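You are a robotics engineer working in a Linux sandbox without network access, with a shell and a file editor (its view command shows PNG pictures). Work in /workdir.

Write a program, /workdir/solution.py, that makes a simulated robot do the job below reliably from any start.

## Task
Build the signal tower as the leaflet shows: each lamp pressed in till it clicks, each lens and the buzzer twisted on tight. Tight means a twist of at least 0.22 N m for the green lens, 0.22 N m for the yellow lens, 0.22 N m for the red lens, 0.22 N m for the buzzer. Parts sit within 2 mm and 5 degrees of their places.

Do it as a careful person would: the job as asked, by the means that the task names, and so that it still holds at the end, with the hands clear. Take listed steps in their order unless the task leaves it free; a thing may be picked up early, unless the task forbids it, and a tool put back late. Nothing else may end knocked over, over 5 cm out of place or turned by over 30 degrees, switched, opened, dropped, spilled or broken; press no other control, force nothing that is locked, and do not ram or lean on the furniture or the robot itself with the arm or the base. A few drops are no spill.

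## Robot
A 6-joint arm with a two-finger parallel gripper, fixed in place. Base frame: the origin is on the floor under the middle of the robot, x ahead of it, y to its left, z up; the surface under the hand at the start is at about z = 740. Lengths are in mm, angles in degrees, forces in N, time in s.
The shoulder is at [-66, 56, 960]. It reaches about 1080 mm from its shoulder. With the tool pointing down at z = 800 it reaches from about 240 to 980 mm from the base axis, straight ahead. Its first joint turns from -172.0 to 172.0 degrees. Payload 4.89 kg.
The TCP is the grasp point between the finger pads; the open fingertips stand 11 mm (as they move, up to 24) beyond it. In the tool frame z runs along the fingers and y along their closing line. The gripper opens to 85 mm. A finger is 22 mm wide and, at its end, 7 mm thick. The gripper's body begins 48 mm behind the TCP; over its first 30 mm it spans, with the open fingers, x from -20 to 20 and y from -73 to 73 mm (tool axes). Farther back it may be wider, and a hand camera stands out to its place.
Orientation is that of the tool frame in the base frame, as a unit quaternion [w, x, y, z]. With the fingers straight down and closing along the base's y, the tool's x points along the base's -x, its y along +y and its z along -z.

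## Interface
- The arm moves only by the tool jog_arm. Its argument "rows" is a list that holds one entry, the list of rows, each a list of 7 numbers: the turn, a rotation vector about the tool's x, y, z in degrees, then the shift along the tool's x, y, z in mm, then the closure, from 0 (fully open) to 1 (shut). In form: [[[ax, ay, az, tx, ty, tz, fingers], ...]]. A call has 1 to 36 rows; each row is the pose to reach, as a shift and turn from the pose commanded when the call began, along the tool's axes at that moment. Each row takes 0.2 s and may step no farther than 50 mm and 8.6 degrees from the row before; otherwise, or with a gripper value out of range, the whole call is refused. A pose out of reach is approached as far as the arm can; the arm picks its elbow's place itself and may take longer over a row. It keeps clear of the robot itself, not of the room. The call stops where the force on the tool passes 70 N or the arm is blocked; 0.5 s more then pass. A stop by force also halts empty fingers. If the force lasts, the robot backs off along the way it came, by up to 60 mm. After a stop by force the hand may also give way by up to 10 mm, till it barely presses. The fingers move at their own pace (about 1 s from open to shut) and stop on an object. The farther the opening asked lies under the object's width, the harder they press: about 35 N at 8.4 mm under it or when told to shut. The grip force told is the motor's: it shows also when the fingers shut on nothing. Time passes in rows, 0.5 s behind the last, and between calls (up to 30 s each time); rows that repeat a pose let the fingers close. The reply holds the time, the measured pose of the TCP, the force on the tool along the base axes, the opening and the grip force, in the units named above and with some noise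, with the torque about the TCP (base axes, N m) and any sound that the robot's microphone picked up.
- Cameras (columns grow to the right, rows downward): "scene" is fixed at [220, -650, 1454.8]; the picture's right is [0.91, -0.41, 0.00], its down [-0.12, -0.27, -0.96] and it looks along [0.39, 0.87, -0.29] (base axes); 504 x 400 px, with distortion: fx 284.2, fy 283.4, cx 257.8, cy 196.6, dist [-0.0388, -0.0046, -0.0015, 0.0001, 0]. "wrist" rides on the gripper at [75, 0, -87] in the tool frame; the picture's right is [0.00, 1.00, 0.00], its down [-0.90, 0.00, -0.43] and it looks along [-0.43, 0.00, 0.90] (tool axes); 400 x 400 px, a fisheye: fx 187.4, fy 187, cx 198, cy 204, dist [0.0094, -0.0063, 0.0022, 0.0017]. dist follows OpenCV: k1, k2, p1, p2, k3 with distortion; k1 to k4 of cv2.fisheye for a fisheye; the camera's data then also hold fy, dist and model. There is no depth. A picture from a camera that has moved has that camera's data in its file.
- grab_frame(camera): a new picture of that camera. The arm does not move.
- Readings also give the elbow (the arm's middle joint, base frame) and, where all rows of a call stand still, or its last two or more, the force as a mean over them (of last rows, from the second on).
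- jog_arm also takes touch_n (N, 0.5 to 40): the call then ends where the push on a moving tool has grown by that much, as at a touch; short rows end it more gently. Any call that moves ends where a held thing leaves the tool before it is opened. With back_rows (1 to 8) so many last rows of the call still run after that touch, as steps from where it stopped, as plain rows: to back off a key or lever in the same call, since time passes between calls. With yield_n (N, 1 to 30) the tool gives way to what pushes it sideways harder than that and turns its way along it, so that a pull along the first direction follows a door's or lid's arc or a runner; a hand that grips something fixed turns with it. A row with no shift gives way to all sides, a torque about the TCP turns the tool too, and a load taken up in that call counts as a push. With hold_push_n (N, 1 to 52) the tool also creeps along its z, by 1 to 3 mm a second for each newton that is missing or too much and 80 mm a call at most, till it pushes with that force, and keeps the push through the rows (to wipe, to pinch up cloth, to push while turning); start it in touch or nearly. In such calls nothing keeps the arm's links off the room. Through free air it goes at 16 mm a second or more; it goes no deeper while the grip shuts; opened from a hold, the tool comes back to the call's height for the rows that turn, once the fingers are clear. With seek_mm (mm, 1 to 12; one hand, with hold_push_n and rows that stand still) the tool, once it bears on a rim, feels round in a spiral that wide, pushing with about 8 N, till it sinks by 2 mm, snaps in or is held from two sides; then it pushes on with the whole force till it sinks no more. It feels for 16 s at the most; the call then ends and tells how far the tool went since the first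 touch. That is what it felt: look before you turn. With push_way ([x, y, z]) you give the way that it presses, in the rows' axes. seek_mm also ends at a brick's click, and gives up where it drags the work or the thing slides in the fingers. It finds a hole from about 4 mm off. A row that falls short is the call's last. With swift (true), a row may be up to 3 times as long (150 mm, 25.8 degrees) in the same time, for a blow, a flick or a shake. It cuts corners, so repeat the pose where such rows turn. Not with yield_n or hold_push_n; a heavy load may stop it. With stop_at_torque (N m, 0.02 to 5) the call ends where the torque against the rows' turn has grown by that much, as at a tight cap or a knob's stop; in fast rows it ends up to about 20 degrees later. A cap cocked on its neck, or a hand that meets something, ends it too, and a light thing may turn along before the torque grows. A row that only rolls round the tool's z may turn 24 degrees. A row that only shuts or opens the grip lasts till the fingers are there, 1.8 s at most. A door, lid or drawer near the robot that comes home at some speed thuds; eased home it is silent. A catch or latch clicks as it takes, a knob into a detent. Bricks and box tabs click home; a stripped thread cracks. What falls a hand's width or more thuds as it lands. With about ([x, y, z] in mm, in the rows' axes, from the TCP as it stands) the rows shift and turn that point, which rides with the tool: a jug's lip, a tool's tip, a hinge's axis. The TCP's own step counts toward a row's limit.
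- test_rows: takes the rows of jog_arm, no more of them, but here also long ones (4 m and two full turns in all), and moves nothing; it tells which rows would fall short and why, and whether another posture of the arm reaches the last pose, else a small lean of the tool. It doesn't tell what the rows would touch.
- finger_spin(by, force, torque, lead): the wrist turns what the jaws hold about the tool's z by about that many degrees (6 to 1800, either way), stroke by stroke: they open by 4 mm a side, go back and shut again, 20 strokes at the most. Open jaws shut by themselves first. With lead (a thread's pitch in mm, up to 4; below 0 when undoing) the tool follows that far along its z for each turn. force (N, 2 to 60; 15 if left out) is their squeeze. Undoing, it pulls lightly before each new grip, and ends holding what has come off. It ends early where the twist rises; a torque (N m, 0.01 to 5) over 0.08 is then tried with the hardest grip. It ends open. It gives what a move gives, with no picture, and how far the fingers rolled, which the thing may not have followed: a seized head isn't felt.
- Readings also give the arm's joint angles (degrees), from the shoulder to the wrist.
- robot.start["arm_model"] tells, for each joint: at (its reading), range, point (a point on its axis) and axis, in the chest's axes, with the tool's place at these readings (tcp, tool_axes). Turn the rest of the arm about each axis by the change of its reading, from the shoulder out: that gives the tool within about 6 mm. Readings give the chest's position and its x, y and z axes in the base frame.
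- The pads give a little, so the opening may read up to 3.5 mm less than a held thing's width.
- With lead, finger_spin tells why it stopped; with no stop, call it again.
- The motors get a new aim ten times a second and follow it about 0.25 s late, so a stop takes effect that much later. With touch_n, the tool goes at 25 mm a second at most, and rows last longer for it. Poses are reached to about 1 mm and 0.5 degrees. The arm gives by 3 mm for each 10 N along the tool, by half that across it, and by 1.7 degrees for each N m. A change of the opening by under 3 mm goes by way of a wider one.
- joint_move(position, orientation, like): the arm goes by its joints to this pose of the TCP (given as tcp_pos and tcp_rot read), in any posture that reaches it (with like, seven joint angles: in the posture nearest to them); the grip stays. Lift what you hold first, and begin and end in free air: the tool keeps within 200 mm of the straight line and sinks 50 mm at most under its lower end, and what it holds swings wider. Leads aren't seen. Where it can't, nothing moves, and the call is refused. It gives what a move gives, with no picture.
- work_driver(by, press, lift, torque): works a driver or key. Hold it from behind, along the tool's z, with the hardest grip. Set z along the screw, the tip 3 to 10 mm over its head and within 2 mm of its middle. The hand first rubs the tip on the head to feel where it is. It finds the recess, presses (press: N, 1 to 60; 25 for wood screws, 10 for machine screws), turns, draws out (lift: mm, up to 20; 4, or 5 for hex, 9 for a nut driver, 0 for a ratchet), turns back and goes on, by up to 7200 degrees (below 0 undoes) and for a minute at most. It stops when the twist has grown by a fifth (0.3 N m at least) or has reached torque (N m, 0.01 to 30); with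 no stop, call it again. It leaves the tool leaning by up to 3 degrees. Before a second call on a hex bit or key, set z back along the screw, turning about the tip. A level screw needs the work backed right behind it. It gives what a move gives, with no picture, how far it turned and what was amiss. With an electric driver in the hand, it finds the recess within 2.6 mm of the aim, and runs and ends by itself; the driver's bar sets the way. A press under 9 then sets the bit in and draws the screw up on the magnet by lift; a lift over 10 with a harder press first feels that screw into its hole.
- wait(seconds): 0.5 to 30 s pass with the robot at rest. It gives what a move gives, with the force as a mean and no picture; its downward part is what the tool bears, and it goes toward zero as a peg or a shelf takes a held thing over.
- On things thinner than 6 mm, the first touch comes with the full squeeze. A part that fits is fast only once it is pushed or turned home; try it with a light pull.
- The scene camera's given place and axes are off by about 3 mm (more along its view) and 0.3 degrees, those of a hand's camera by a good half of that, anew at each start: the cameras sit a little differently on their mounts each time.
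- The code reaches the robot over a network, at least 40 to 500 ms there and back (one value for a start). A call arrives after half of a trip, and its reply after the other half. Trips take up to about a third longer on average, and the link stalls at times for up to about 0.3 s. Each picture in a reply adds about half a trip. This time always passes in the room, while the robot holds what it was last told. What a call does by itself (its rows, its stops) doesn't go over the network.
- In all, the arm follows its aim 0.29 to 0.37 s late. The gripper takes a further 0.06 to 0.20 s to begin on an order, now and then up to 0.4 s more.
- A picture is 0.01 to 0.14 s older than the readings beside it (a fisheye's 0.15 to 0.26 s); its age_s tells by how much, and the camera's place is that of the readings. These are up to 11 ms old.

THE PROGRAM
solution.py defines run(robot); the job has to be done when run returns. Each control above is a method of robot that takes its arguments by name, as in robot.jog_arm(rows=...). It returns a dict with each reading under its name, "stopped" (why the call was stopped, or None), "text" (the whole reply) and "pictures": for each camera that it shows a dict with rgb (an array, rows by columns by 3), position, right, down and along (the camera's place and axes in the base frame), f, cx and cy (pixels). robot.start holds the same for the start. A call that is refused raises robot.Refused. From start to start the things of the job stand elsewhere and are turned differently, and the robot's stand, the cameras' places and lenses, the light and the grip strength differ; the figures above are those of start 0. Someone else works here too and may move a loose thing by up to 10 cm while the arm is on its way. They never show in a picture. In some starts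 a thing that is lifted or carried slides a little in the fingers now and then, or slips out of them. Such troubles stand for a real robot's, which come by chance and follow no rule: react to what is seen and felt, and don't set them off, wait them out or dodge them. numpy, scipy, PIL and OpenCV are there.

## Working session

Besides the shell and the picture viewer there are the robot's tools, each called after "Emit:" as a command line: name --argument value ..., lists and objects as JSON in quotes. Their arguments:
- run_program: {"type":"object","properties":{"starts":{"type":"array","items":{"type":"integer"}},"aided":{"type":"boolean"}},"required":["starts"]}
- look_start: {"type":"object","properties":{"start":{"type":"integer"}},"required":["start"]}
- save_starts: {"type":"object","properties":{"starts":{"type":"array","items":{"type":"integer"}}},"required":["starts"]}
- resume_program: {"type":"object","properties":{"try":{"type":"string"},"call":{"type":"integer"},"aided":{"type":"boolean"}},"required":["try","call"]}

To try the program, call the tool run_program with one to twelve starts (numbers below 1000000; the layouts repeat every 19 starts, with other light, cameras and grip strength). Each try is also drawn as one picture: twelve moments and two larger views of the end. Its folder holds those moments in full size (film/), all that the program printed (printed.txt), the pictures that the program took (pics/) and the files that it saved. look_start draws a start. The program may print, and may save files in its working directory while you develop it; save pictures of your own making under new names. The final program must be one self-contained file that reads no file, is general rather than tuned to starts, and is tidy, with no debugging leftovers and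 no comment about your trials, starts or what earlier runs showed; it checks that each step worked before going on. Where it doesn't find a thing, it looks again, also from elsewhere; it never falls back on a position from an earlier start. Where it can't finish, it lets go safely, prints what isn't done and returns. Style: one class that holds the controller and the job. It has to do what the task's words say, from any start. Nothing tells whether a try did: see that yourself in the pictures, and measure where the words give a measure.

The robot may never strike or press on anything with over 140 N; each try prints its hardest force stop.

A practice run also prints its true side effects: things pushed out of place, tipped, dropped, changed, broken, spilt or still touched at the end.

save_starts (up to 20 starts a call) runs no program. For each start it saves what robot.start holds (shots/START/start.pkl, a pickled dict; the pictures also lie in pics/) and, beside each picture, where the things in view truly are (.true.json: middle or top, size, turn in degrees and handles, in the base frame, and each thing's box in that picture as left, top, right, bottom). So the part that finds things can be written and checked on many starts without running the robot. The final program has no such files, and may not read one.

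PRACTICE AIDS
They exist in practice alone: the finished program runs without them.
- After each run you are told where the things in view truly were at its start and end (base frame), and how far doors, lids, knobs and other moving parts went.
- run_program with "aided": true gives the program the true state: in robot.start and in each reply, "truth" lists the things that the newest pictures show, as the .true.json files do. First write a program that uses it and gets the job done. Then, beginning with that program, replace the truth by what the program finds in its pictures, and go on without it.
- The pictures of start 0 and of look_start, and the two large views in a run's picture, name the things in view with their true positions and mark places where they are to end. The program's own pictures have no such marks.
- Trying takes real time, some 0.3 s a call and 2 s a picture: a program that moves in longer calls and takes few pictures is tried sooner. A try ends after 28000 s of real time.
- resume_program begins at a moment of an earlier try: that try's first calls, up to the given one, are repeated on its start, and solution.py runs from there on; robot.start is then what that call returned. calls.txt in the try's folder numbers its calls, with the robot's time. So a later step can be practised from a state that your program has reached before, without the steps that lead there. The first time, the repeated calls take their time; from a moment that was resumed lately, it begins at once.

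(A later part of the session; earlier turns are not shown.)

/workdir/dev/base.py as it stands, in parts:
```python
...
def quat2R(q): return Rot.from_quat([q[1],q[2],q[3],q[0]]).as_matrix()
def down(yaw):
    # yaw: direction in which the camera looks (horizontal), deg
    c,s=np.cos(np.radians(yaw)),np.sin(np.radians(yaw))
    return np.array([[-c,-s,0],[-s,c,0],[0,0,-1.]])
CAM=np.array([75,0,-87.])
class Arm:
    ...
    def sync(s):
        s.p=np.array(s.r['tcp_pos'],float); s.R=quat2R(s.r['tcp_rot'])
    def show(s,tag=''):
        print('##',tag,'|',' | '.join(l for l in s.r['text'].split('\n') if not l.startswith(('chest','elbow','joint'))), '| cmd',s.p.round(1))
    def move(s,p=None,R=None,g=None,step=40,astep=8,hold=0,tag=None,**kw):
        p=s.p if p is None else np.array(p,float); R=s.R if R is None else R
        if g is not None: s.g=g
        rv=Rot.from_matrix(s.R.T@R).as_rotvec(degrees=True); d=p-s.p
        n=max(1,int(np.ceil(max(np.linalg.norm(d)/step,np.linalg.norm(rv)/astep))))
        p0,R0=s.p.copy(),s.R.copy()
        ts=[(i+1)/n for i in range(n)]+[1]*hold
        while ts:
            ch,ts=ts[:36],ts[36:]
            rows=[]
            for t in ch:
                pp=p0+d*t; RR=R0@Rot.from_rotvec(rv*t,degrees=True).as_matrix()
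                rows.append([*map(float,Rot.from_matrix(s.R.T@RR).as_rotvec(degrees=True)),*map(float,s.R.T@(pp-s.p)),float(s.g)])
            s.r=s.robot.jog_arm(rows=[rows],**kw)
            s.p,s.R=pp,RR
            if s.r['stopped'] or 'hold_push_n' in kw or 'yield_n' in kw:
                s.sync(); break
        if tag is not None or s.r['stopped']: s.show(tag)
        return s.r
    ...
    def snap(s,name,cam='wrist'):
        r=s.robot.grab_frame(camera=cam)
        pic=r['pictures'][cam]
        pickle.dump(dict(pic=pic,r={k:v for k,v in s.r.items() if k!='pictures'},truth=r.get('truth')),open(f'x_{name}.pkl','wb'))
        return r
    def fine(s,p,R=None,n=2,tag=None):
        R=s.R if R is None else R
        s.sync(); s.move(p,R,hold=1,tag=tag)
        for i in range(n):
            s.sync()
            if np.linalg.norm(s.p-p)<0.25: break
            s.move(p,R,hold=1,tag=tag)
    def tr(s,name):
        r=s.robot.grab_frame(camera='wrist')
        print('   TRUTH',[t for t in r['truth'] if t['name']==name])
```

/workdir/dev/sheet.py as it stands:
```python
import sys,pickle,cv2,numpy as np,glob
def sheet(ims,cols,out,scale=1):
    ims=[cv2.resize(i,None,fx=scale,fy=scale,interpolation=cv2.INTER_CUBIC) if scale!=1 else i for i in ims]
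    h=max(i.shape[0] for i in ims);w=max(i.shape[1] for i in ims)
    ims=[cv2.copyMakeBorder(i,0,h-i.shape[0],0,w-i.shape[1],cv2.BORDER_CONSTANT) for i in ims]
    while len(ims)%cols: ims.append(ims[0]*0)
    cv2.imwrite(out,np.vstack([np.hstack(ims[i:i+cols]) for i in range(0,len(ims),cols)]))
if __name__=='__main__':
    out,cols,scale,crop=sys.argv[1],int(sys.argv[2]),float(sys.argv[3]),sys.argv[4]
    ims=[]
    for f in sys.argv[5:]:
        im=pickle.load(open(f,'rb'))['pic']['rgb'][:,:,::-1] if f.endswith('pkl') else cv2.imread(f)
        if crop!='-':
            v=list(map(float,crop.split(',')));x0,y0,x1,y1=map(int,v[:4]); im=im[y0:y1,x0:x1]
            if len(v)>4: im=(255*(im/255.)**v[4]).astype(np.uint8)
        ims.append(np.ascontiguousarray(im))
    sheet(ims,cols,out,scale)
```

```bash
cd /workdir; R=runs/005_start2; head -20 $R/printed.txt | cut -c1-260; python3 dev/sheet.py view/a.png 3 3 100,140,300,340,0.6 $R/x_lamp_{pre,shut,held,over,over2,in}.pkl
```

```text
## above | time: 2.8 | tcp_pos: [453.3, 427.3, 829.5] | tcp_rot: [0.001, 0.0, 1.0, 0.0] | contact_force: [-0.4, 0.4, 1.2] | moment: [0.0, 0.02, -0.02] | gripper_width: 42.8 | gripper_force: 0.0 | cmd [454. 428. 830.]
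## above | time: 4.2 | tcp_pos: [454.5, 428.4, 830.6] | tcp_rot: [0.0, 0.0, 1.0, 0.0] | contact_force: [0.0, 0.6, -0.1] | moment: [-0.03, -0.01, 0.01] | gripper_width: 42.8 | gripper_force: 0.1 | cmd [454. 428. 830.]
## above | time: 5.5 | tcp_pos: [454.1, 427.6, 830.4] | tcp_rot: [0.001, 0.0, 1.0, 0.0] | contact_force: [0.5, 0.2, 0.3] | moment: [0.01, 0.01, 0.01] | gripper_width: 42.8 | gripper_force: 0.2 | cmd [454. 428. 830.]
## at | time: 7.0 | tcp_pos: [453.1, 428.4, 781.7] | tcp_rot: [0.0, 0.0, 1.0, 0.0] | contact_force: [-0.5, -1.2, 1.3] | moment: [-0.01, -0.02, -0.02] | gripper_width: 42.8 | gripper_force: 0.0 | cmd [454. 428. 782.]
## at | time: 8.4 | tcp_pos: [454.0, 427.4, 781.9] | tcp_rot: [0.0, 0.0, 1.0, 0.0] | contact_force: [1.2, 0.4, -0.2] | moment: [0.0, 0.0, -0.01] | gripper_width: 42.8 | gripper_force: 0.1 | cmd [454. 428. 782.]
## at | time: 9.7 | tcp_pos: [454.4, 428.3, 782.8] | tcp_rot: [0.0, 0.0, 1.0, 0.0] | contact_force: [0.5, 0.4, 0.2] | moment: [0.0, 0.0, 0.01] | gripper_width: 42.8 | gripper_force: 0.0 | cmd [454. 428. 782.]
## shut | time: 12.0 | tcp_pos: [454.4, 428.3, 782.7] | tcp_rot: [0.001, 0.0, 1.0, 0.0] | contact_force: [-0.2, -0.9, -0.5] | mean force: [0.09, 0.15, 0.03] | moment: [-0.01, -0.02, -0.01] | gripper_width: 17.9 | gripper_force: 43.8 | cmd [454. 428. 782.]
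## lift | time: 13.9 | tcp_pos: [455.0, 429.3, 901.3] | tcp_rot: [0.0, 0.0, 1.0, 0.0] | contact_force: [-0.3, 0.2, 0.1] | moment: [-0.02, 0.02, 0.0] | gripper_width: 17.9 | gripper_force: 43.6 | cmd [454. 428. 900.]
   TRUTH [{'name': 'green lamp', 'centre': [454.0, 429.0, 877.0], 'size': [18.0, 18.0, 37.0], 'yaw': 39.0, 'tilt': 0, 'foot_top_z': [859.0, 896.0]}]
## over | time: 21.1 | tcp_pos: [627.8, 385.5, 872.4] | tcp_rot: [0.001, 0.0, 1.0, 0.003] | contact_force: [-0.3, -0.6, 0.0] | moment: [0.02, 0.0, 0.01] | gripper_width: 17.9 | gripper_force: 43.8 | cmd [628.4 384.6 872. ]
## over | time: 22.5 | tcp_pos: [628.8, 385.0, 871.3] | tcp_rot: [-0.002, 0.0, 1.0, 0.0] | contact_force: [0.3, 0.5, -1.2] | moment: [-0.02, 0.01, 0.02] | gripper_width: 17.9 | gripper_force: 43.5 | cmd [628.4 384.6 872. ]
## over | time: 23.8 | tcp_pos: [628.8, 385.2, 872.4] | tcp_rot: [-0.002, 0.0, 1.0, 0.0] | contact_force: [0.6, 1.0, -0.2] | moment: [0.03, 0.01, 0.04] | gripper_width: 17.9 | gripper_force: 44.0 | cmd [628.4 384.6 872. ]
   TRUTH [{'name': 'green lamp', 'centre': [628.0, 385.0, 848.0], 'size': [18.0, 18.0, 37.0], 'yaw': 39.0, 'tilt': 0, 'foot_top_z': [830.0, 867.0]}]
## d0 | time: 26.1 | tcp_pos: [628.9, 385.0, 870.2] | tcp_rot: [-0.002, 0.0, 1.0, 0.0] | contact_force: [-0.3, 0.3, -0.8] | mean force: [0.09, -0.03, -0.04] | moment: [0.01, -0.02, 0.0] | gripper_width: 17.9 | gripper_force: 43.7 | cmd [628.4 384.6 870. ]
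## d1 | time: 27.6 | tcp_pos: [628.9, 385.0, 869.2] | tcp_rot: [-0.002, 0.0, 1.0, 0.0] | contact_force: [-0.6, 0.2, 0.3] | mean force: [-0.02, 0.26, -0.03] | moment: [-0.02, -0.02, 0.01] | gripper_width: 17.9 | gripper_force: 43.7 | cmd [628.4 384.6 868. ]
## d2 | time: 29.1 | tcp_pos: [628.8, 385.1, 866.9] | tcp_rot: [-0.002, 0.0, 1.0, 0.0] | contact_force: [0.6, 0.6, 0.0] | mean force: [0.2, 0.02, 0.04] | moment: [0.02, 0.0, 0.0] | gripper_width: 17.9 | gripper_force: 43.2 | cmd [628.4 384.6 866. ]
## d3 | time: 30.6 | tcp_pos: [628.8, 384.8, 864.3] | tcp_rot: [-0.002, 0.0, 1.0, 0.0] | contact_force: [-0.4, -0.3, -1.2] | mean force: [0.15, -0.05, -0.31] | moment: [0.01, 0.01, -0.01] | gripper_width: 17.9 | gripper_force: 43.2 | cmd [628.4 384.6 864. ]
## d4 | time: 32.2 | tcp_pos: [629.0, 385.1, 862.0] | tcp_rot: [-0.002, 0.0, 1.0, 0.0] | contact_force: [0.0, -0.1, -0.7] | mean force: [0.29, -0.2, -0.13] | moment: [0.05, 0.0, -0.01] | gripper_width: 17.9 | gripper_force: 43.8 | cmd [628.4 384.6 862. ]
## d5 | time: 33.7 | tcp_pos: [628.8, 384.9, 860.3] | tcp_rot: [-0.002, 0.0, 1.0, 0.0] | contact_force: [-0.4, 0.2, 0.2] | mean force: [-0.26, -0.1, -0.28] | moment: [0.0, -0.02, -0.01] | gripper_width: 17.9 | gripper_force: 44.1 | cmd [628.4 384.6 860. ]
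## d6 | time: 35.2 | tcp_pos: [628.9, 385.1, 858.9] | tcp_rot: [-0.002, 0.0, 1.0, 0.0] | contact_force: [-0.6, -0.6, 0.8] | mean force: [-0.27, 0.32, 0.97] | moment: [-0.01, -0.04, -0.02] | gripper_width: 17.9 | gripper_force: 43.9 | cmd [628.4 384.6 858. ]
```

View /workdir/view/a.png

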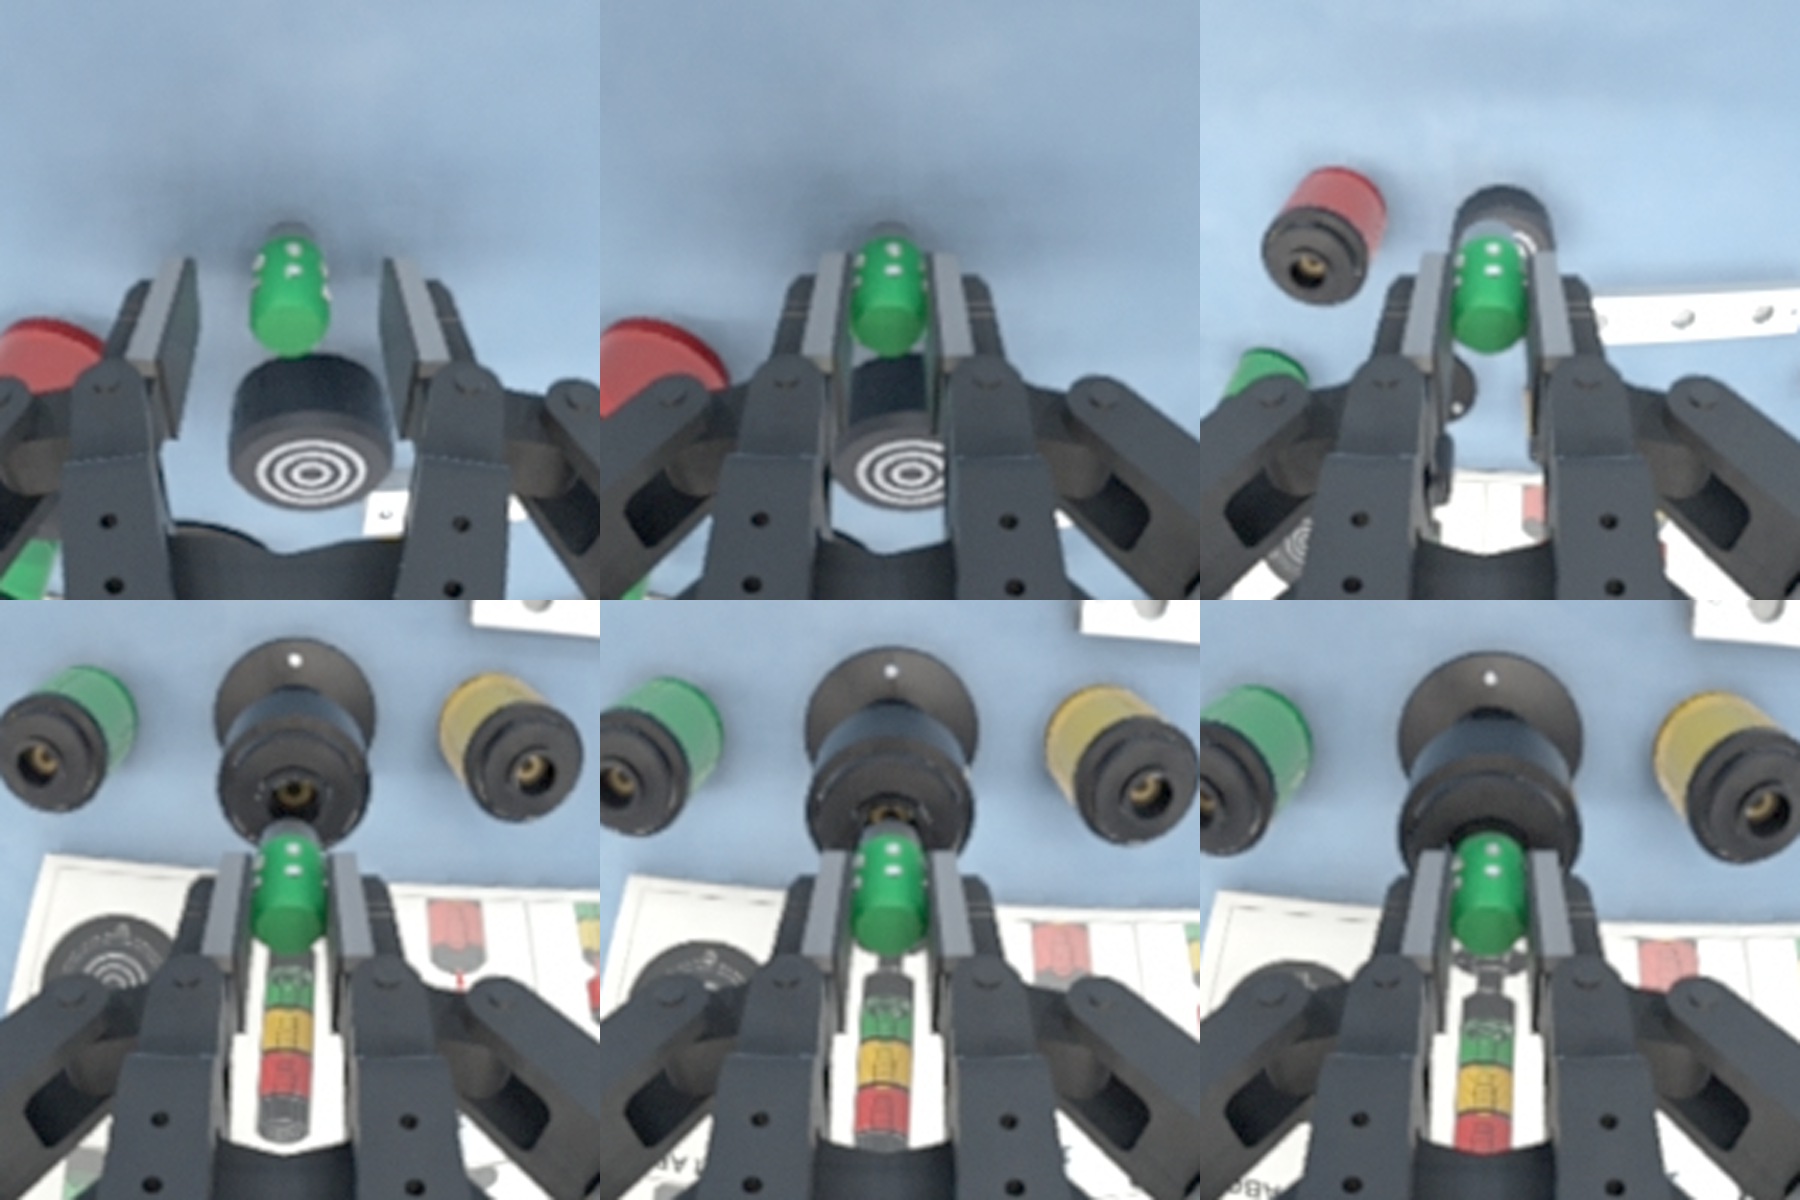

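```bash
cd /workdir; python3 - <<'EOF'
s=open('/workdir/dev/base.py').read()
i=s.index("        print('##'"); j=s.index("    def move")
s=s[:i]+'''        r=s.r; R=quat2R(r['tcp_rot'])
        extra={k:v for k,v in r.items() if k not in ('text','time','tcp_pos','tcp_rot','contact_force','mean force','moment','gripper_width','gripper_force','truth','pictures','elbow') and not k.startswith(('joint','chest')) and v}
        print(tag,r['tcp_pos'],'yaw %.1f'%np.degrees(np.arctan2(-R[1,0],-R[0,0])),np.degrees(R[:2,2]).round(1),'F',r.get('mean force',r['contact_force']),'M',r['moment'],'w',r['gripper_width'],'cz',s.p[2].round(1),extra or '')
'''+s[j:]
s=s.replace("""            if np.linalg.norm(s.p-p)<0.25: break
            s.move(p,R,hold=1,tag=tag)""","""            if np.linalg.norm((s.p-p)[:2])<0.4: break
            s.move(s.p+0.6*(p-s.p),s.R,hold=1,tag=tag)""")
open('/workdir/dev/base.py','w').write(s)
EOF
cat > dev/e4.py <<'EOF'
def run(robot):
    a=Arm(robot); a.g=1
    B=np.array([628.4,384.6,0]); Z=np.array([0,0,1.]); D=down(0)
    a.move(a.p+13*Z,tag='unload'); a.sync(); a.move(g=0.5,tag='open'); a.move(a.p+60*Z,g=0)
    p=np.array([627,289,0.]); D=down(80)
    a.fine(p+900*Z,D); a.fine(p+786*Z,D,tag='at'); a.snap('lens_pre')
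    a.move(g=1,tag='shut'); a.snap('lens_shut')
    a.move(p+920*Z,tag='lift'); a.snap('lens_held'); a.tr('green lens')
    a.fine(B+920*Z,D); a.snap('lens_over'); a.fine(B+874*Z,D,tag='over'); a.snap('lens_over2'); a.tr('green lens')
    for i in range(10):
        r=a.move(a.p-2*Z,hold=2,tag=f'd{i}')
        if r['mean force'][2]>6: break
    a.snap('lens_on'); a.tr('green lens')
    for i in range(14):
        r=a.move(None,down(80-15*(i+1)),hold=2,astep=5,tag=f't{i}')
        if abs(r['moment'][2])>0.3: break
    a.tr('green lens')
EOF
cat dev/base.py dev/e4.py > solution.py
```

```text
(no output)
```

Emit:
resume_program --try "runs/005_start2" --call 37 --aided true

```text
start 2: the program ran to its end; ended at 99 s after 39 calls; force stops 0; side effects: wj lens green is still touched; picture: runs/006_start2/film.png
truly, at the start (base frame, mm): green lamp middle [454.0, 428.0, 758.0], turned 39.0 degrees; green lens middle [627.0, 289.0, 769.0], turned 161.0 degrees; yellow lamp middle [603.0, 211.0, 758.0], turned -106.0 degrees; yellow lens middle [630.0, 474.0, 769.0], turned 76.0 degrees; red lamp middle [630.0, 645.0, 758.0], turned -157.0 degrees; red lens middle [507.0, 352.0, 769.0], turned 179.0 degrees; buzzer middle [517.0, 435.0, 754.0], turned 6.0 degrees; dirty element middle [558.0, -55.0, 754.0], turned 90.0 degrees; baffle nut middle [618.0, -175.0, 831.0], turned -90.0 degrees; filter bowl middle [618.0, -175.0, 826.0], turned -90.0 degrees; signal tower leaflet middle [811.0, 457.0, 873.0], turned -95.0 degrees
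truly, at the end (base frame, mm): green lens middle [628.0, 385.0, 844.0], turned 116.0 degrees; yellow lamp middle [603.0, 211.0, 758.0], turned -106.0 degrees; yellow lens middle [630.0, 474.0, 769.0], turned 76.0 degrees; red lamp middle [630.0, 645.0, 758.0], turned -157.0 degrees; red lens middle [507.0, 352.0, 769.0], turned 179.0 degrees; buzzer middle [517.0, 435.0, 754.0], turned 6.0 degrees; signal tower leaflet middle [811.0, 457.0, 873.0], turned -95.0 degrees
86.0] yaw 80.1 [-0.  -0.2] F [0.0, -0.7, 0.3] M [-0.01, -0.01, -0.03] w 85.2 cz 786.0 
shut [627.4, 288.7, 786.2] yaw 80.1 [-0.  -0.2] F [0.07, 0.14, 0.07] M [0.02, -0.03, 0.0] w 50.0 cz 786.0 
lift [628.9, 289.6, 918.8] yaw 80.1 [-0.  -0.2] F [0.5, 0.2, -0.9] M [-0.01, 0.0, 0.02] w 50.0 cz 920.0 
   TRUTH [{'name': 'green lens', 'centre': [629.0, 290.0, 901.0], 'size': [50.0, 50.0, 58.0], 'yaw': 161.0, 'tilt': 0, 'foot_top_z': [872.0, 930.0]}]
over [629.3, 384.5, 874.4] yaw 80.0 [ 0.3 -0. ] F [0.2, -0.1, -0.2] M [0.01, -0.02, 0.0] w 50.0 cz 874.0 
over [628.5, 385.1, 874.4] yaw 80.0 [ 0.3 -0. ] F [-0.6, 0.2, -0.1] M [0.0, 0.03, 0.01] w 50.0 cz 874.2 
over [628.5, 385.0, 874.4] yaw 80.0 [ 0.3 -0. ] F [-0.3, 0.4, 0.0] M [0.01, 0.01, -0.02] w 50.0 cz 874.2 
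   TRUTH [{'name': 'green lens', 'centre': [629.0, 386.0, 857.0], 'size': [50.0, 50.0, 58.0], 'yaw': 161.0, 'tilt': 0, 'foot_top_z': [828.0, 886.0]}]
d0 [628.4, 385.0, 871.9] yaw 80.0 [ 0.3 -0. ] F [-0.09, -0.25, -0.4] M [-0.02, -0.01, -0.04] w 50.0 cz 872.2 
d1 [627.9, 384.2, 869.7] yaw 80.0 [ 0.3 -0. ] F [0.35, 0.16, -0.66] M [0.0, -0.01, -0.02] w 50.0 cz 870.2 
d2 [628.6, 383.6, 868.9] yaw 80.0 [ 0.3 -0. ] F [0.25, -0.11, -0.61] M [-0.03, 0.0, -0.02] w 50.0 cz 868.2 
d3 [628.6, 383.5, 866.6] yaw 80.0 [ 0.3 -0. ] F [-0.24, 0.04, -0.45] M [0.01, 0.04, 0.0] w 50.0 cz 866.2 
d4 [628.3, 384.6, 864.2] yaw 80.0 [ 0.3 -0. ] F [-0.35, -0.32, -0.47] M [-0.03, 0.03, -0.01] w 50.0 cz 864.2 
d5 [628.0, 384.4, 862.2] yaw 80.0 [ 0.2 -0. ] F [0.41, 0.7, -0.32] M [0.02, 0.06, 0.04] w 50.0 cz 862.2 
d6 [628.0, 384.3, 862.1] yaw 80.0 [ 0.2 -0. ] F [-0.84, -0.2, 4.03] M [-0.01, 0.08, 0.0] w 50.0 cz 860.2 
d7 [628.0, 384.3, 862.2] yaw 80.0 [0.2 0.1] F [-1.28, 3.51, 6.28] M [-0.07, 0.1, 0.01] w 50.0 cz 858.2 
   TRUTH [{'name': 'green lens', 'centre': [628.0, 385.0, 845.0], 'size': [50.0, 50.0, 58.0], 'yaw': 161.0, 'tilt': 0, 'foot_top_z': [816.0, 874.0]}]
t0 [627.9, 384.4, 862.0] yaw 65.1 [ 0.1 -0.1] F [-3.75, 0.93, 6.38] M [-0.06, 0.05, -0.01] w 50.0 cz 858.2 
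t1 [627.8, 384.4, 861.9] yaw 50.2 [ 0.  -0.1] F [-4.13, 0.61, 9.07] M [-0.01, 0.07, 0.16] w 50.0 cz 858.2 
t2 [627.6, 384.6, 861.7] yaw 35.2 [ 0.  -0.1] F [-4.23, 0.98, 8.85] M [-0.07, 0.06, 0.21] w 50.0 cz 858.2 
t3 [627.8, 384.9, 860.9] yaw 21.1 [-0.1 -0.1] F [-2.85, 1.41, 5.82] M [-0.07, 0.08, 0.6] w 49.5 cz 858.2 
   TRUTH [{'name': 'green lens', 'centre': [628.0, 385.0, 844.0], 'size': [50.0, 50.0, 58.0], 'yaw': 116.0, 'tilt': 0, 'foot_top_z': [815.0, 873.0]}]
```

```bash
cd /workdir; tail -9 runs/006_start2/calls.txt; python3 - <<'EOF'
s=open('/workdir/dev/base.py').read()
s=s.replace("[t for t in r['truth'] if t['name']==name]","[(t['centre'],t['yaw'],t['tilt'],t['foot_top_z']) for t in r['truth'] if t['name']==name]")
open('/workdir/dev/base.py','w').write(s)
EOF
cat > dev/e5.py <<'EOF'
def run(robot):
    a=Arm(robot); a.g=1
    for i in range(22):
        r=a.move(None,down(80-4*(i+1)),hold=2,astep=2,tag=f't{i}'); a.tr('green lens')
        if abs(r['moment'][2])>2: break
EOF
cat dev/base.py dev/e5.py > solution.py
```

```text
68 88.1 s jog_arm
69 89.7 s jog_arm
70 89.9 s grab_frame
71 90.3 s grab_frame
72 92.5 s jog_arm
73 94.7 s jog_arm
74 96.6 s jog_arm
75 98.5 s jog_arm
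76 98.8 s grab_frame
```

Emit:
resume_program --try "runs/006_start2" --call 71 --aided true

```text
start 2: the program ran to its end; ended at 140 s after 44 calls; force stops 0; side effects: wj lens green is still touched; picture: runs/007_start2/film.png
truly, at the start (base frame, mm): green lamp middle [454.0, 428.0, 758.0], turned 39.0 degrees; green lens middle [627.0, 289.0, 769.0], turned 161.0 degrees; yellow lamp middle [603.0, 211.0, 758.0], turned -106.0 degrees; yellow lens middle [630.0, 474.0, 769.0], turned 76.0 degrees; red lamp middle [630.0, 645.0, 758.0], turned -157.0 degrees; red lens middle [507.0, 352.0, 769.0], turned 179.0 degrees; buzzer middle [517.0, 435.0, 754.0], turned 6.0 degrees; dirty element middle [558.0, -55.0, 754.0], turned 90.0 degrees; baffle nut middle [618.0, -175.0, 831.0], turned -90.0 degrees; filter bowl middle [618.0, -175.0, 826.0], turned -90.0 degrees; signal tower leaflet middle [811.0, 457.0, 873.0], turned -95.0 degrees
truly, at the end (base frame, mm): green lens middle [628.0, 385.0, 844.0], turned 116.0 degrees; yellow lamp middle [603.0, 211.0, 758.0], turned -106.0 degrees; yellow lens middle [630.0, 474.0, 769.0], turned 76.0 degrees; red lamp middle [630.0, 645.0, 758.0], turned -157.0 degrees; red lens middle [507.0, 352.0, 769.0], turned 179.0 degrees; buzzer middle [517.0, 435.0, 754.0], turned 6.0 degrees; signal tower leaflet middle [811.0, 457.0, 873.0], turned -95.0 degrees
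7.4, 384.5, 861.9] yaw 48.3 [ 0.2 -0.2] F [-4.11, 0.69, 8.6] M [-0.03, 0.07, 0.14] w 50.2 cz 862.2 
   TRUTH [([628.0, 385.0, 844.0], 130.0, 0, [815.0, 873.0])]
t8 [627.3, 384.5, 861.9] yaw 44.4 [ 0.2 -0.3] F [-4.01, 0.97, 6.68] M [-0.01, 0.02, 0.19] w 50.2 cz 862.2 
   TRUTH [([628.0, 385.0, 844.0], 126.0, 0, [815.0, 873.0])]
t9 [627.3, 384.6, 861.8] yaw 40.4 [ 0.2 -0.3] F [-3.4, 1.31, 6.77] M [-0.04, 0.04, 0.22] w 50.2 cz 862.2 
   TRUTH [([628.0, 385.0, 844.0], 122.0, 0, [815.0, 873.0])]
t10 [627.3, 384.7, 861.7] yaw 36.5 [ 0.2 -0.3] F [-3.78, 1.24, 6.84] M [-0.05, 0.04, 0.18] w 50.2 cz 862.2 
   TRUTH [([628.0, 385.0, 844.0], 118.0, 0, [815.0, 873.0])]
t11 [627.7, 384.9, 861.7] yaw 33.4 [ 0.1 -0.4] F [-2.2, 1.58, 6.51] M [-0.02, 0.09, 0.7] w 50.2 cz 862.2 
   TRUTH [([628.0, 385.0, 844.0], 116.0, 0, [815.0, 873.0])]
t12 [627.6, 384.7, 861.3] yaw 29.2 [ 0.  -0.1] F [-2.4, 1.68, 5.96] M [0.08, 0.06, 0.77] w 50.2 cz 862.2 
   TRUTH [([628.0, 385.0, 844.0], 116.0, 0, [815.0, 873.0])]
t13 [627.8, 384.8, 861.3] yaw 25.0 [-0.2 -0.3] F [-1.69, 1.49, 3.38] M [0.0, 0.04, 0.6] w 50.2 cz 862.2 
   TRUTH [([628.0, 385.0, 844.0], 116.0, 0, [815.0, 873.0])]
t14 [627.8, 384.8, 861.2] yaw 20.9 [-0.1 -0. ] F [-0.46, 0.04, 3.67] M [-0.05, 0.06, 0.6] w 49.5 cz 862.2 
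   TRUTH [([628.0, 385.0, 844.0], 116.0, 0, [815.0, 873.0])]
t15 [627.9, 384.9, 861.0] yaw 17.1 [-0.2 -0.1] F [-2.32, 0.85, 3.78] M [-0.03, 0.05, 0.74] w 50.0 cz 862.2 
   TRUTH [([628.0, 385.0, 844.0], 116.0, 0, [815.0, 873.0])]
t16 [628.0, 384.9, 860.9] yaw 13.0 [-0.2  0.1] F [-1.72, 2.19, 3.82] M [0.05, 0.01, 0.66] w 50.0 cz 862.2 
   TRUTH [([628.0, 385.0, 844.0], 116.0, 0, [815.0, 873.0])]
t17 [627.7, 385.1, 860.4] yaw 9.5 [-0.1 -0.1] F [-1.38, 2.75, 3.49] M [0.08, 0.01, 0.79] w 49.6 cz 862.2 
   TRUTH [([628.0, 385.0, 844.0], 116.0, 0, [815.0, 873.0])]
t18 [627.5, 385.0, 860.2] yaw 5.3 [0.1 0.1] F [-1.82, 4.06, 3.59] M [0.18, -0.04, 0.68] w 49.9 cz 862.2 
   TRUTH [([628.0, 385.0, 844.0], 116.0, 0, [815.0, 873.0])]
t19 [628.6, 384.9, 860.1] yaw 0.9 [0. 0.] F [-0.68, 1.14, 3.8] M [-0.01, 0.05, 0.63] w 49.9 cz 862.2 
   TRUTH [([628.0, 385.0, 844.0], 116.0, 0, [815.0, 873.0])]
t20 [628.3, 384.9, 860.0] yaw -2.9 [ 0.2 -0. ] F [-1.1, 3.19, 3.43] M [0.1, 0.03, 0.63] w 49.6 cz 862.2 
   TRUTH [([628.0, 385.0, 844.0], 116.0, 0, [815.0, 873.0])]
t21 [627.2, 385.0, 859.9] yaw -6.7 [-0.1  0.1] F [-2.32, 3.3, 2.39] M [0.05, -0.01, 0.82] w 50.0 cz 862.2 
   TRUTH [([628.0, 385.0, 844.0], 116.0, 0, [815.0, 873.0])]
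```

```bash
cd /workdir; head -26 runs/007_start2/printed.txt
```

```text
t0 [627.8, 384.4, 862.2] yaw 75.8 [ 0.2 -0. ] F [-2.25, -0.73, 8.56] M [-0.02, 0.07, 0.04] w 50.2 cz 862.2 
   TRUTH [([628.0, 385.0, 845.0], 157.0, 0, [816.0, 874.0])]
t1 [627.8, 384.4, 862.1] yaw 71.8 [ 0.2 -0. ] F [-2.19, -0.82, 8.67] M [-0.05, 0.05, 0.04] w 50.2 cz 862.2 
   TRUTH [([628.0, 385.0, 845.0], 153.0, 0, [816.0, 874.0])]
t2 [627.7, 384.4, 862.1] yaw 68.0 [ 0.2 -0. ] F [-4.18, 0.55, 8.77] M [-0.03, 0.06, 0.03] w 50.2 cz 862.2 
   TRUTH [([628.0, 385.0, 845.0], 149.0, 0, [816.0, 874.0])]
t3 [627.7, 384.4, 862.0] yaw 63.8 [ 0.2 -0. ] F [-4.26, 0.59, 8.65] M [-0.06, 0.04, 0.04] w 50.2 cz 862.2 
   TRUTH [([628.0, 385.0, 845.0], 145.0, 0, [815.0, 874.0])]
t4 [627.6, 384.4, 862.0] yaw 60.0 [ 0.2 -0.1] F [-4.12, 0.71, 9.04] M [-0.03, 0.04, 0.06] w 50.2 cz 862.2 
   TRUTH [([628.0, 385.0, 844.0], 141.0, 0, [815.0, 873.0])]
t5 [627.5, 384.5, 862.0] yaw 55.9 [ 0.2 -0.1] F [-4.36, 0.57, 8.71] M [-0.06, 0.06, 0.08] w 50.2 cz 862.2 
   TRUTH [([628.0, 385.0, 844.0], 137.0, 0, [815.0, 873.0])]
t6 [627.5, 384.5, 861.9] yaw 52.0 [ 0.2 -0.2] F [-4.33, 0.93, 9.0] M [-0.04, 0.07, 0.12] w 50.2 cz 862.2 
   TRUTH [([628.0, 385.0, 844.0], 133.0, 0, [815.0, 873.0])]
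t7 [627.4, 384.5, 861.9] yaw 48.3 [ 0.2 -0.2] F [-4.11, 0.69, 8.6] M [-0.03, 0.07, 0.14] w 50.2 cz 862.2 
   TRUTH [([628.0, 385.0, 844.0], 130.0, 0, [815.0, 873.0])]
t8 [627.3, 384.5, 861.9] yaw 44.4 [ 0.2 -0.3] F [-4.01, 0.97, 6.68] M [-0.01, 0.02, 0.19] w 50.2 cz 862.2 
   TRUTH [([628.0, 385.0, 844.0], 126.0, 0, [815.0, 873.0])]
t9 [627.3, 384.6, 861.8] yaw 40.4 [ 0.2 -0.3] F [-3.4, 1.31, 6.77] M [-0.04, 0.04, 0.22] w 50.2 cz 862.2 
   TRUTH [([628.0, 385.0, 844.0], 122.0, 0, [815.0, 873.0])]
t10 [627.3, 384.7, 861.7] yaw 36.5 [ 0.2 -0.3] F [-3.78, 1.24, 6.84] M [-0.05, 0.04, 0.18] w 50.2 cz 862.2 
   TRUTH [([628.0, 385.0, 844.0], 118.0, 0, [815.0, 873.0])]
t11 [627.7, 384.9, 861.7] yaw 33.4 [ 0.1 -0.4] F [-2.2, 1.58, 6.51] M [-0.02, 0.09, 0.7] w 50.2 cz 862.2 
   TRUTH [([628.0, 385.0, 844.0], 116.0, 0, [815.0, 873.0])]
t12 [627.6, 384.7, 861.3] yaw 29.2 [ 0.  -0.1] F [-2.4, 1.68, 5.96] M [0.08, 0.06, 0.77] w 50.2 cz 862.2 
   TRUTH [([628.0, 385.0, 844.0], 116.0, 0, [815.0, 873.0])]
```

```bash
cd /workdir; cat > dev/e6.py <<'EOF'
def fk(st,q):
    m=st['arm_model']; p=np.array(m['tcp']); R=np.array(m['tool_axes']).T
    for i in reversed(range(len(q))):
        T=Rot.from_rotvec(np.array(m['axis'][i])*(q[i]-m['at'][i]),degrees=True).as_matrix()
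        p=m['point'][i]+T@(p-m['point'][i]); R=T@R
    C=np.array(st['chest axes']).T
    return st['chest position']+C@p,C@R
NAMES=['green lamp','green lens','yellow lamp','yellow lens','red lamp','red lens','buzzer']
def run(robot):
    a=Arm(robot); Z=np.array([0,0,1.])
    T={}
    def upd(r):
        for t in r['truth']:
            if t['name'] in NAMES:
                c=np.array(t['centre'])
                if t['name'] in T and np.linalg.norm(c-T[t['name']])>5 and t['name']!=cur: print('MOVED',t['name'],T[t['name']],c,t['tilt'],'t',a.r['time'])
                T[t['name']]=c
    cur=None
    upd(robot.start)
    pickle.dump(robot.start,open('start.pkl','wb'))
    c=np.mean(list(T.values()),0); b=np.degrees(np.arctan2(c[1],c[0]-60))
    q=np.array(robot.start['joint angles'])
    if q[1]<-40:
        for q1 in [np.array([q[0],-15,0,95,80,90,0]),np.array([b,-15,0,95,80,90,0])]:
            n=int(np.ceil(abs(q1-q).max()/30))
            for i in range(n):
                qq=q+(q1-q)*(i+1)/n; p,R=fk(robot.start,qq); x=Rot.from_matrix(R).as_quat()
                try:
                    a.r=robot.joint_move(position=p.tolist(),orientation=x[[3,0,1,2]].tolist(),like=qq.tolist()); print(qq.round(),a.r['joint angles'],a.r['tcp_pos'],a.r['stopped'])
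                except robot.Refused as e: print('refused',qq,e)
            q=q1
        a.sync()
    for i,dy in enumerate([-90,90]):
        D=down(b); a.move(np.array([c[0],c[1],1140])+D@[30,dy,0]-D@CAM,D,hold=2); upd(a.snap(f'survey{i}'))
    for n in NAMES:
        if n not in T: continue
        D=down(b); p=T[n]*[1,1,0]; tag=n.replace(' ','_')
        a.move(p+920*Z-D@CAM*[1,1,0],D,g=0,hold=2); upd(a.snap('top_'+tag)); p=T[n]*[1,1,0]
        if 'lamp' in n: a.g=.55
        h={'lamp':42,'lens':46,'zzer':28}[n[-4:]]
        a.sync(); a.move(p+880*Z,D); a.sync(); r=a.move(p+(740+h)*Z,D,touch_n=5)
        if r['stopped']: a.move(p+920*Z); continue
        g0=a.g; a.move(g=1); cur=n
        def rel(w):
            r=a.snap(w+'_'+tag); upd(r)
            t=[t for t in r['truth'] if t['name']==n]
            return (w,(quat2R(a.r['tcp_rot']).T@(np.array(t[0]['centre'])-a.r['tcp_pos'])).round().tolist(),t[0]['tilt'],a.r['gripper_width']) if t else None
        a.move(p+960*Z); a.move(np.array([c[0],c[1],1000]),step=30); a.move(p+900*Z,step=30,hold=2); x=rel('held'); print(n,x,a.r['gripper_force'])
        a.move(p+(740+h+15)*Z); a.move(p+(740+h)*Z,touch_n=4); a.move(g=g0); a.move(p+920*Z); T[n]=p+760*Z; del T[n]
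EOF
cat dev/base.py dev/e6.py > solution.py
```

```text
(no output)
```

Emit:
run_program --starts '[34,19,20,22]' --aided true

```text
start 34: the program ran to its end; ended at 170 s after 87 calls; force stops 0; side effects: none; picture: runs/008_start34/film.png
truly, at the start (base frame, mm): green lamp middle [225.0, -560.0, 758.0], turned -38.0 degrees; green lens middle [315.0, -508.0, 769.0], turned 74.0 degrees; yellow lamp middle [218.0, -788.0, 758.0], turned -2.0 degrees; yellow lens middle [143.0, -555.0, 769.0], turned -7.0 degrees; red lamp middle [523.0, -636.0, 758.0], turned -168.0 degrees; red lens middle [360.0, -728.0, 769.0], turned 144.0 degrees; buzzer middle [140.0, -700.0, 754.0], turned -47.0 degrees; dirty element middle [-205.0, -608.0, 754.0], turned 0.0 degrees; baffle nut middle [-325.0, -668.0, 831.0], turned -180.0 degrees; filter bowl middle [-325.0, -668.0, 826.0], turned 180.0 degrees; bowl guard middle [-325.0, -668.0, 814.0], turned 180.0 degrees; new element middle [-325.0, -668.0, 808.0], turned 0.0 degrees
truly, at the end (base frame, mm): green lamp middle [223.0, -559.0, 759.0], turned -39.0 degrees; green lens middle [314.0, -508.0, 769.0], turned 74.0 degrees; yellow lamp middle [216.0, -787.0, 759.0], turned -4.0 degrees; yellow lens middle [141.0, -556.0, 769.0], turned -7.0 degrees; red lamp middle [522.0, -636.0, 759.0], turned -169.0 degrees; red lens middle [361.0, -729.0, 769.0], turned 144.0 degrees; buzzer middle [140.0, -700.0, 754.0], turned -47.0 degrees; signal tower leaflet middle [235.0, -937.0, 873.0], turned 180.0 degrees; dirty element middle [-205.0, -608.0, 754.0], turned 0.0 degrees
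green lamp ('held', [1.0, -0.0, 25.0], 0, 18.1) 26.9
None [223.5, -560.5, 783.9] yaw -71.4 [-0.2 -0. ] F [-0.4, -0.4, 0.7] M [-0.06, -0.06, -0.03] w 18.1 cz 783.9 {'stopped': "stopped in row 1: the force on the tool changed by as much as was asked; the commanded pose now lies on the row's line, as far along as the tool got", 'stopped in row 1': "the force on the tool changed by as much as was asked; the commanded pose now lies on the row's line, as far along as the tool got"}
green lens ('held', [-0.0, -0.0, 19.0], 0, 49.9) 26.4
None [314.2, -507.9, 787.8] yaw -71.4 [0.3 0.1] F [0.0, 0.8, 0.2] M [0.0, -0.04, 0.0] w 49.9 cz 787.8 {'stopped': "stopped in row 1: the force on the tool changed by as much as was asked; the commanded pose now lies on the row's line, as far along as the tool got", 'stopped in row 1': "the force on the tool changed by as much as was asked; the commanded pose now lies on the row's line, as far along as the tool got"}
yellow lamp ('held', [0.0, -0.0, 23.0], 0, 18.1) 27.1
yellow lens ('held', [-1.0, 0.0, 18.0], 0, 49.8) 26.7
red lamp ('held', [-0.0, -0.0, 21.0], 0, 17.9) 26.8
red lens ('held', [-0.0, 0.0, 16.0], 0, 50.0) 26.7
None [138.9, -700.4, 777.2] yaw -71.4 [ 0.3 -0. ] F [-3.0, -0.3, 0.2] M [0.0, -0.09, -0.02] w 84.7 cz 777.2 {'stopped': "stopped in row 3: the force on the tool changed by as much as was asked; the commanded pose now lies on the row's line, as far along as the tool got", 'stopped in row 3': "the force on the tool changed by as much as was asked; the commanded pose now lies on the row's line, as far along as the tool got"}

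start 19: the program ran to its end; ended at 158 s after 87 calls; force stops 0; side effects: none; picture: runs/008_start19/film.png
truly, at the start (base frame, mm): green lens middle [316.0, 723.0, 769.0], turned -56.0 degrees; yellow lens middle [466.0, 578.0, 769.0], turned 26.0 degrees; red lamp middle [62.0, 589.0, 758.0], turned 120.0 degrees; red lens middle [295.0, 532.0, 769.0], turned 154.0 degrees; buzzer middle [459.0, 450.0, 754.0], turned -50.0 degrees
truly, at the end (base frame, mm): green lamp middle [470.0, 696.0, 759.0], turned 19.0 degrees; green lens middle [316.0, 723.0, 769.0], turned -56.0 degrees; yellow lamp middle [223.0, 729.0, 759.0], turned 48.0 degrees; yellow lens middle [465.0, 579.0, 769.0], turned 26.0 degrees; red lamp middle [63.0, 587.0, 759.0], turned 111.0 degrees; red lens middle [294.0, 531.0, 769.0], turned 150.0 degrees; buzzer middle [459.0, 450.0, 754.0], turned -50.0 degrees
green lamp ('held', [2.0, -0.0, 22.0], 1, 18.0) 34.7
None [316.6, 723.8, 831.8] yaw 65.7 [ 0.  -0.3] F [-0.1, 0.7, 1.8] M [-0.03, -0.08, 0.0] w 85.1 cz 831.8 {'stopped': "stopped in row 2: the force on the tool changed by as much as was asked; the commanded pose now lies on the row's line, as far along as the tool got", 'stopped in row 2': "the force on the tool changed by as much as was asked; the commanded pose now lies on the row's line, as far along as the tool got"}
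yellow lamp ('held', [1.0, -0.0, 24.0], 0, 17.8) 34.6
yellow lens ('held', [-0.0, -0.0, 16.0], 0, 49.5) 34.2
red lamp ('held', [2.0, -0.0, 26.0], 0, 17.5) 35.0
None [63.5, 588.0, 784.8] yaw 65.8 [0. 0.] F [0.0, -0.3, 0.4] M [0.02, 0.0, 0.01] w 17.5 cz 784.8 {'stopped': "stopped in row 1: the force on the tool changed by as much as was asked; the commanded pose now lies on the row's line, as far along as the tool got", 'stopped in row 1': "the force on the tool changed by as much as was asked; the commanded pose now lies on the row's line, as far along as the tool got"}
red lens ('held', [0.0, 0.0, 20.0], 0, 49.5) 33.1
None [294.7, 532.1, 789.5] yaw 65.8 [0.1 0.1] F [0.4, -0.3, 0.3] M [0.01, -0.03, 0.0] w 49.5 cz 789.5 {'stopped': "stopped in row 1: the force on the tool changed by as much as was asked; the commanded pose now lies on the row's line, as far along as the tool got", 'stopped in row 1': "the force on the tool changed by as much as was asked; the commanded pose now lies on the row's line, as far along as the tool got"}
buzzer ('held', [3.0, -0.0, 14.0], 0, 49.7) 34.5

start 20: the program ran to its end; ended at 158 s after 95 calls; force stops 1, the hardest at 77 N; side effects: none; picture: runs/008_start20/film.png
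truly, at the start (base frame, mm): green lamp middle [431.0, 742.0, 758.0], turned -123.0 degrees; green lens middle [680.0, 449.0, 769.0], turned 108.0 degrees; yellow lamp middle [794.0, 631.0, 758.0], turned -102.0 degrees; yellow lens middle [687.0, 802.0, 769.0], turned 95.0 degrees; red lamp middle [480.0, 534.0, 758.0], turned -30.0 degrees; red lens middle [767.0, 513.0, 769.0], turned 50.0 degrees; buzzer middle [587.0, 504.0, 754.0], turned 98.0 degrees
truly, at the end (base frame, mm): green lamp middle [431.0, 744.0, 759.0], turned -124.0 degrees; green lens middle [681.0, 448.0, 769.0], turned 108.0 degrees; yellow lamp middle [794.0, 631.0, 758.0], turned -102.0 degrees; yellow lens middle [687.0, 802.0, 769.0], turned 95.0 degrees; red lamp middle [484.0, 533.0, 759.0], turned -32.0 degrees; red lens middle [768.0, 510.0, 769.0], turned 47.0 degrees; buzzer middle [588.0, 504.0, 754.0], turned 97.0 degrees; signal tower leaflet middle [936.0, 535.0, 873.0], turned -90.0 degrees; dirty element middle [608.0, 95.0, 754.0], turned 90.0 degrees
green lamp ('held', [-4.0, 0.0, 22.0], 1, 17.7) 27.2
green lens ('held', [-3.0, -0.0, 17.0], 0, 49.8) 26.5
yellow lamp ('held', [-67.0, 21.0, 102.0], 0, 0.0) 21.5
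None [763.2, 569.4, 764.0] yaw 45.9 [0.5 0.7] F [0.0, -0.8, 3.5] M [-0.04, 0.05, -0.04] w 0.0 cz 764.0 {'stopped': "stopped in row 1: the force on the tool changed by as much as was asked; the commanded pose now lies on the row's line, as far along as the tool got", 'stopped in row 1': "the force on the tool changed by as much as was asked; the commanded pose now lies on the row's line, as far along as the tool got"}
yellow lens ('held', [-89.0, 184.0, 24.0], 0, 0.0) 21.5
None [758.4, 610.9, 764.1] yaw 46.1 [1.5 1.2] F [-0.6, -2.0, 4.7] M [-0.01, 0.1, 0.04] w 0.0 cz 764.1 {'stopped': 'stopped in row 3: the force on the tool passed its limit at 77 N (the readings are from after the stop); the commanded pose is now the measured one', 'stops so far': '1, the hardest at 77 N', 'stopped in row 3': 'the force on the tool passed its limit at 77 N (the readings are from after the stop); the commanded pose is now the measured one'}
red lamp ('held', [3.0, -0.0, 23.0], 0, 18.0) 26.7
red lens ('held', [-1.0, -0.0, 17.0], 0, 50.1) 26.8
buzzer ('held', [1.0, -0.0, 12.0], 0, 49.8) 26.0

start 22: the program ran to its end; ended at 162 s after 95 calls; force stops 0; side effects: none; picture: runs/008_start22/film.png
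truly, at the start (base frame, mm): green lamp middle [408.0, 487.0, 758.0], turned -141.0 degrees; green lens middle [480.0, 460.0, 769.0], turned -50.0 degrees; yellow lamp middle [188.0, 694.0, 758.0], turned 79.0 degrees; yellow lens middle [316.0, 481.0, 769.0], turned -65.0 degrees; red lamp middle [440.0, 565.0, 758.0], turned 98.0 degrees; red lens middle [358.0, 713.0, 769.0], turned 105.0 degrees; buzzer middle [587.0, 683.0, 754.0], turned 58.0 degrees
truly, at the end (base frame, mm): green lamp middle [406.0, 486.0, 759.0], turned -142.0 degrees; green lens middle [477.0, 462.0, 769.0], turned -50.0 degrees; yellow lamp middle [187.0, 694.0, 759.0], turned 80.0 degrees; yellow lens middle [319.0, 481.0, 769.0], turned -65.0 degrees; red lamp middle [440.0, 565.0, 759.0], turned 99.0 degrees; red lens middle [302.0, 693.0, 769.0], turned 111.0 degrees; buzzer middle [590.0, 683.0, 754.0], turned 58.0 degrees; signal tower leaflet middle [344.0, 868.0, 873.0], turned -1.0 degrees; dirty element middle [855.0, 558.0, 754.0], turned 180.0 degrees; baffle nut middle [975.0, 618.0, 831.0], turned 0.0 degrees; filter bowl middle [975.0, 618.0, 826.0], turned 0.0 degrees; bowl guard middle [975.0, 618.0, 814.0], turned 0.0 degrees; new element middle [975.0, 618.0, 808.0], turned -180.0 degrees; air filter leaflet middle [975.0, 887.0, 873.0], turned 0.0 degrees
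green lamp ('held', [1.0, -0.0, 21.0], 0, 18.0) 38.8
green lens ('held', [-0.0, -0.0, 19.0], 0, 50.1) 38.1
None [476.9, 461.5, 787.8] yaw 59.9 [-0.3  0.1] F [-0.1, 0.3, -0.2] M [-0.01, -0.04, 0.0] w 50.1 cz 787.8 {'stopped': "stopped in row 1: the force on the tool changed by as much as was asked; the commanded pose now lies on the row's line, as far along as the tool got", 'stopped in row 1': "the force on the tool changed by as much as was asked; the commanded pose now lies on the row's line, as far along as the tool got"}
yellow lamp ('held', [2.0, 0.0, 23.0], 0, 17.9) 38.5
yellow lens ('held', [-2.0, -0.0, 19.0], 0, 49.8) 37.6
red lamp ('held', [1.0, -0.0, 24.0], 0, 18.2) 38.6
red lens ('held', [47.0, 37.0, 132.0], 0, 0.0) 22.5
buzzer ('held', [0.0, 0.0, 14.0], 0, 49.8) 37.7
```

```bash
cd /workdir; python3 dev/sheet.py view/a.png 5 1 0,0,400,320 runs/008_start{34,19,22}/x_{survey0,top_yellow_lamp,top_green_lens,held_red_lamp,held_yellow_lens}.pkl runs/008_start{19,20}/x_{top,held}_buzzer.pkl runs/006_start2/x_lens_on.pkl
cat > dev/e7.py <<'EOF'
def run(robot):
    a=Arm(robot); s=robot.start['pictures']['scene']
    h=s['along']*[1,1,0]; h/=np.linalg.norm(h); y=np.degrees(np.arctan2(h[1],h[0]))
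    p=s['position']+h*330+[0,0,-190]
    for n,yy,g in [('a',y+90,0),('b',y,0),('c',y,.3),('d',y,.6)]:
        a.move(p,down(yy),g=g,hold=4); a.snap(n,'scene')
EOF
cat dev/base.py dev/e7.py > solution.py
```

```text
(no output)
```

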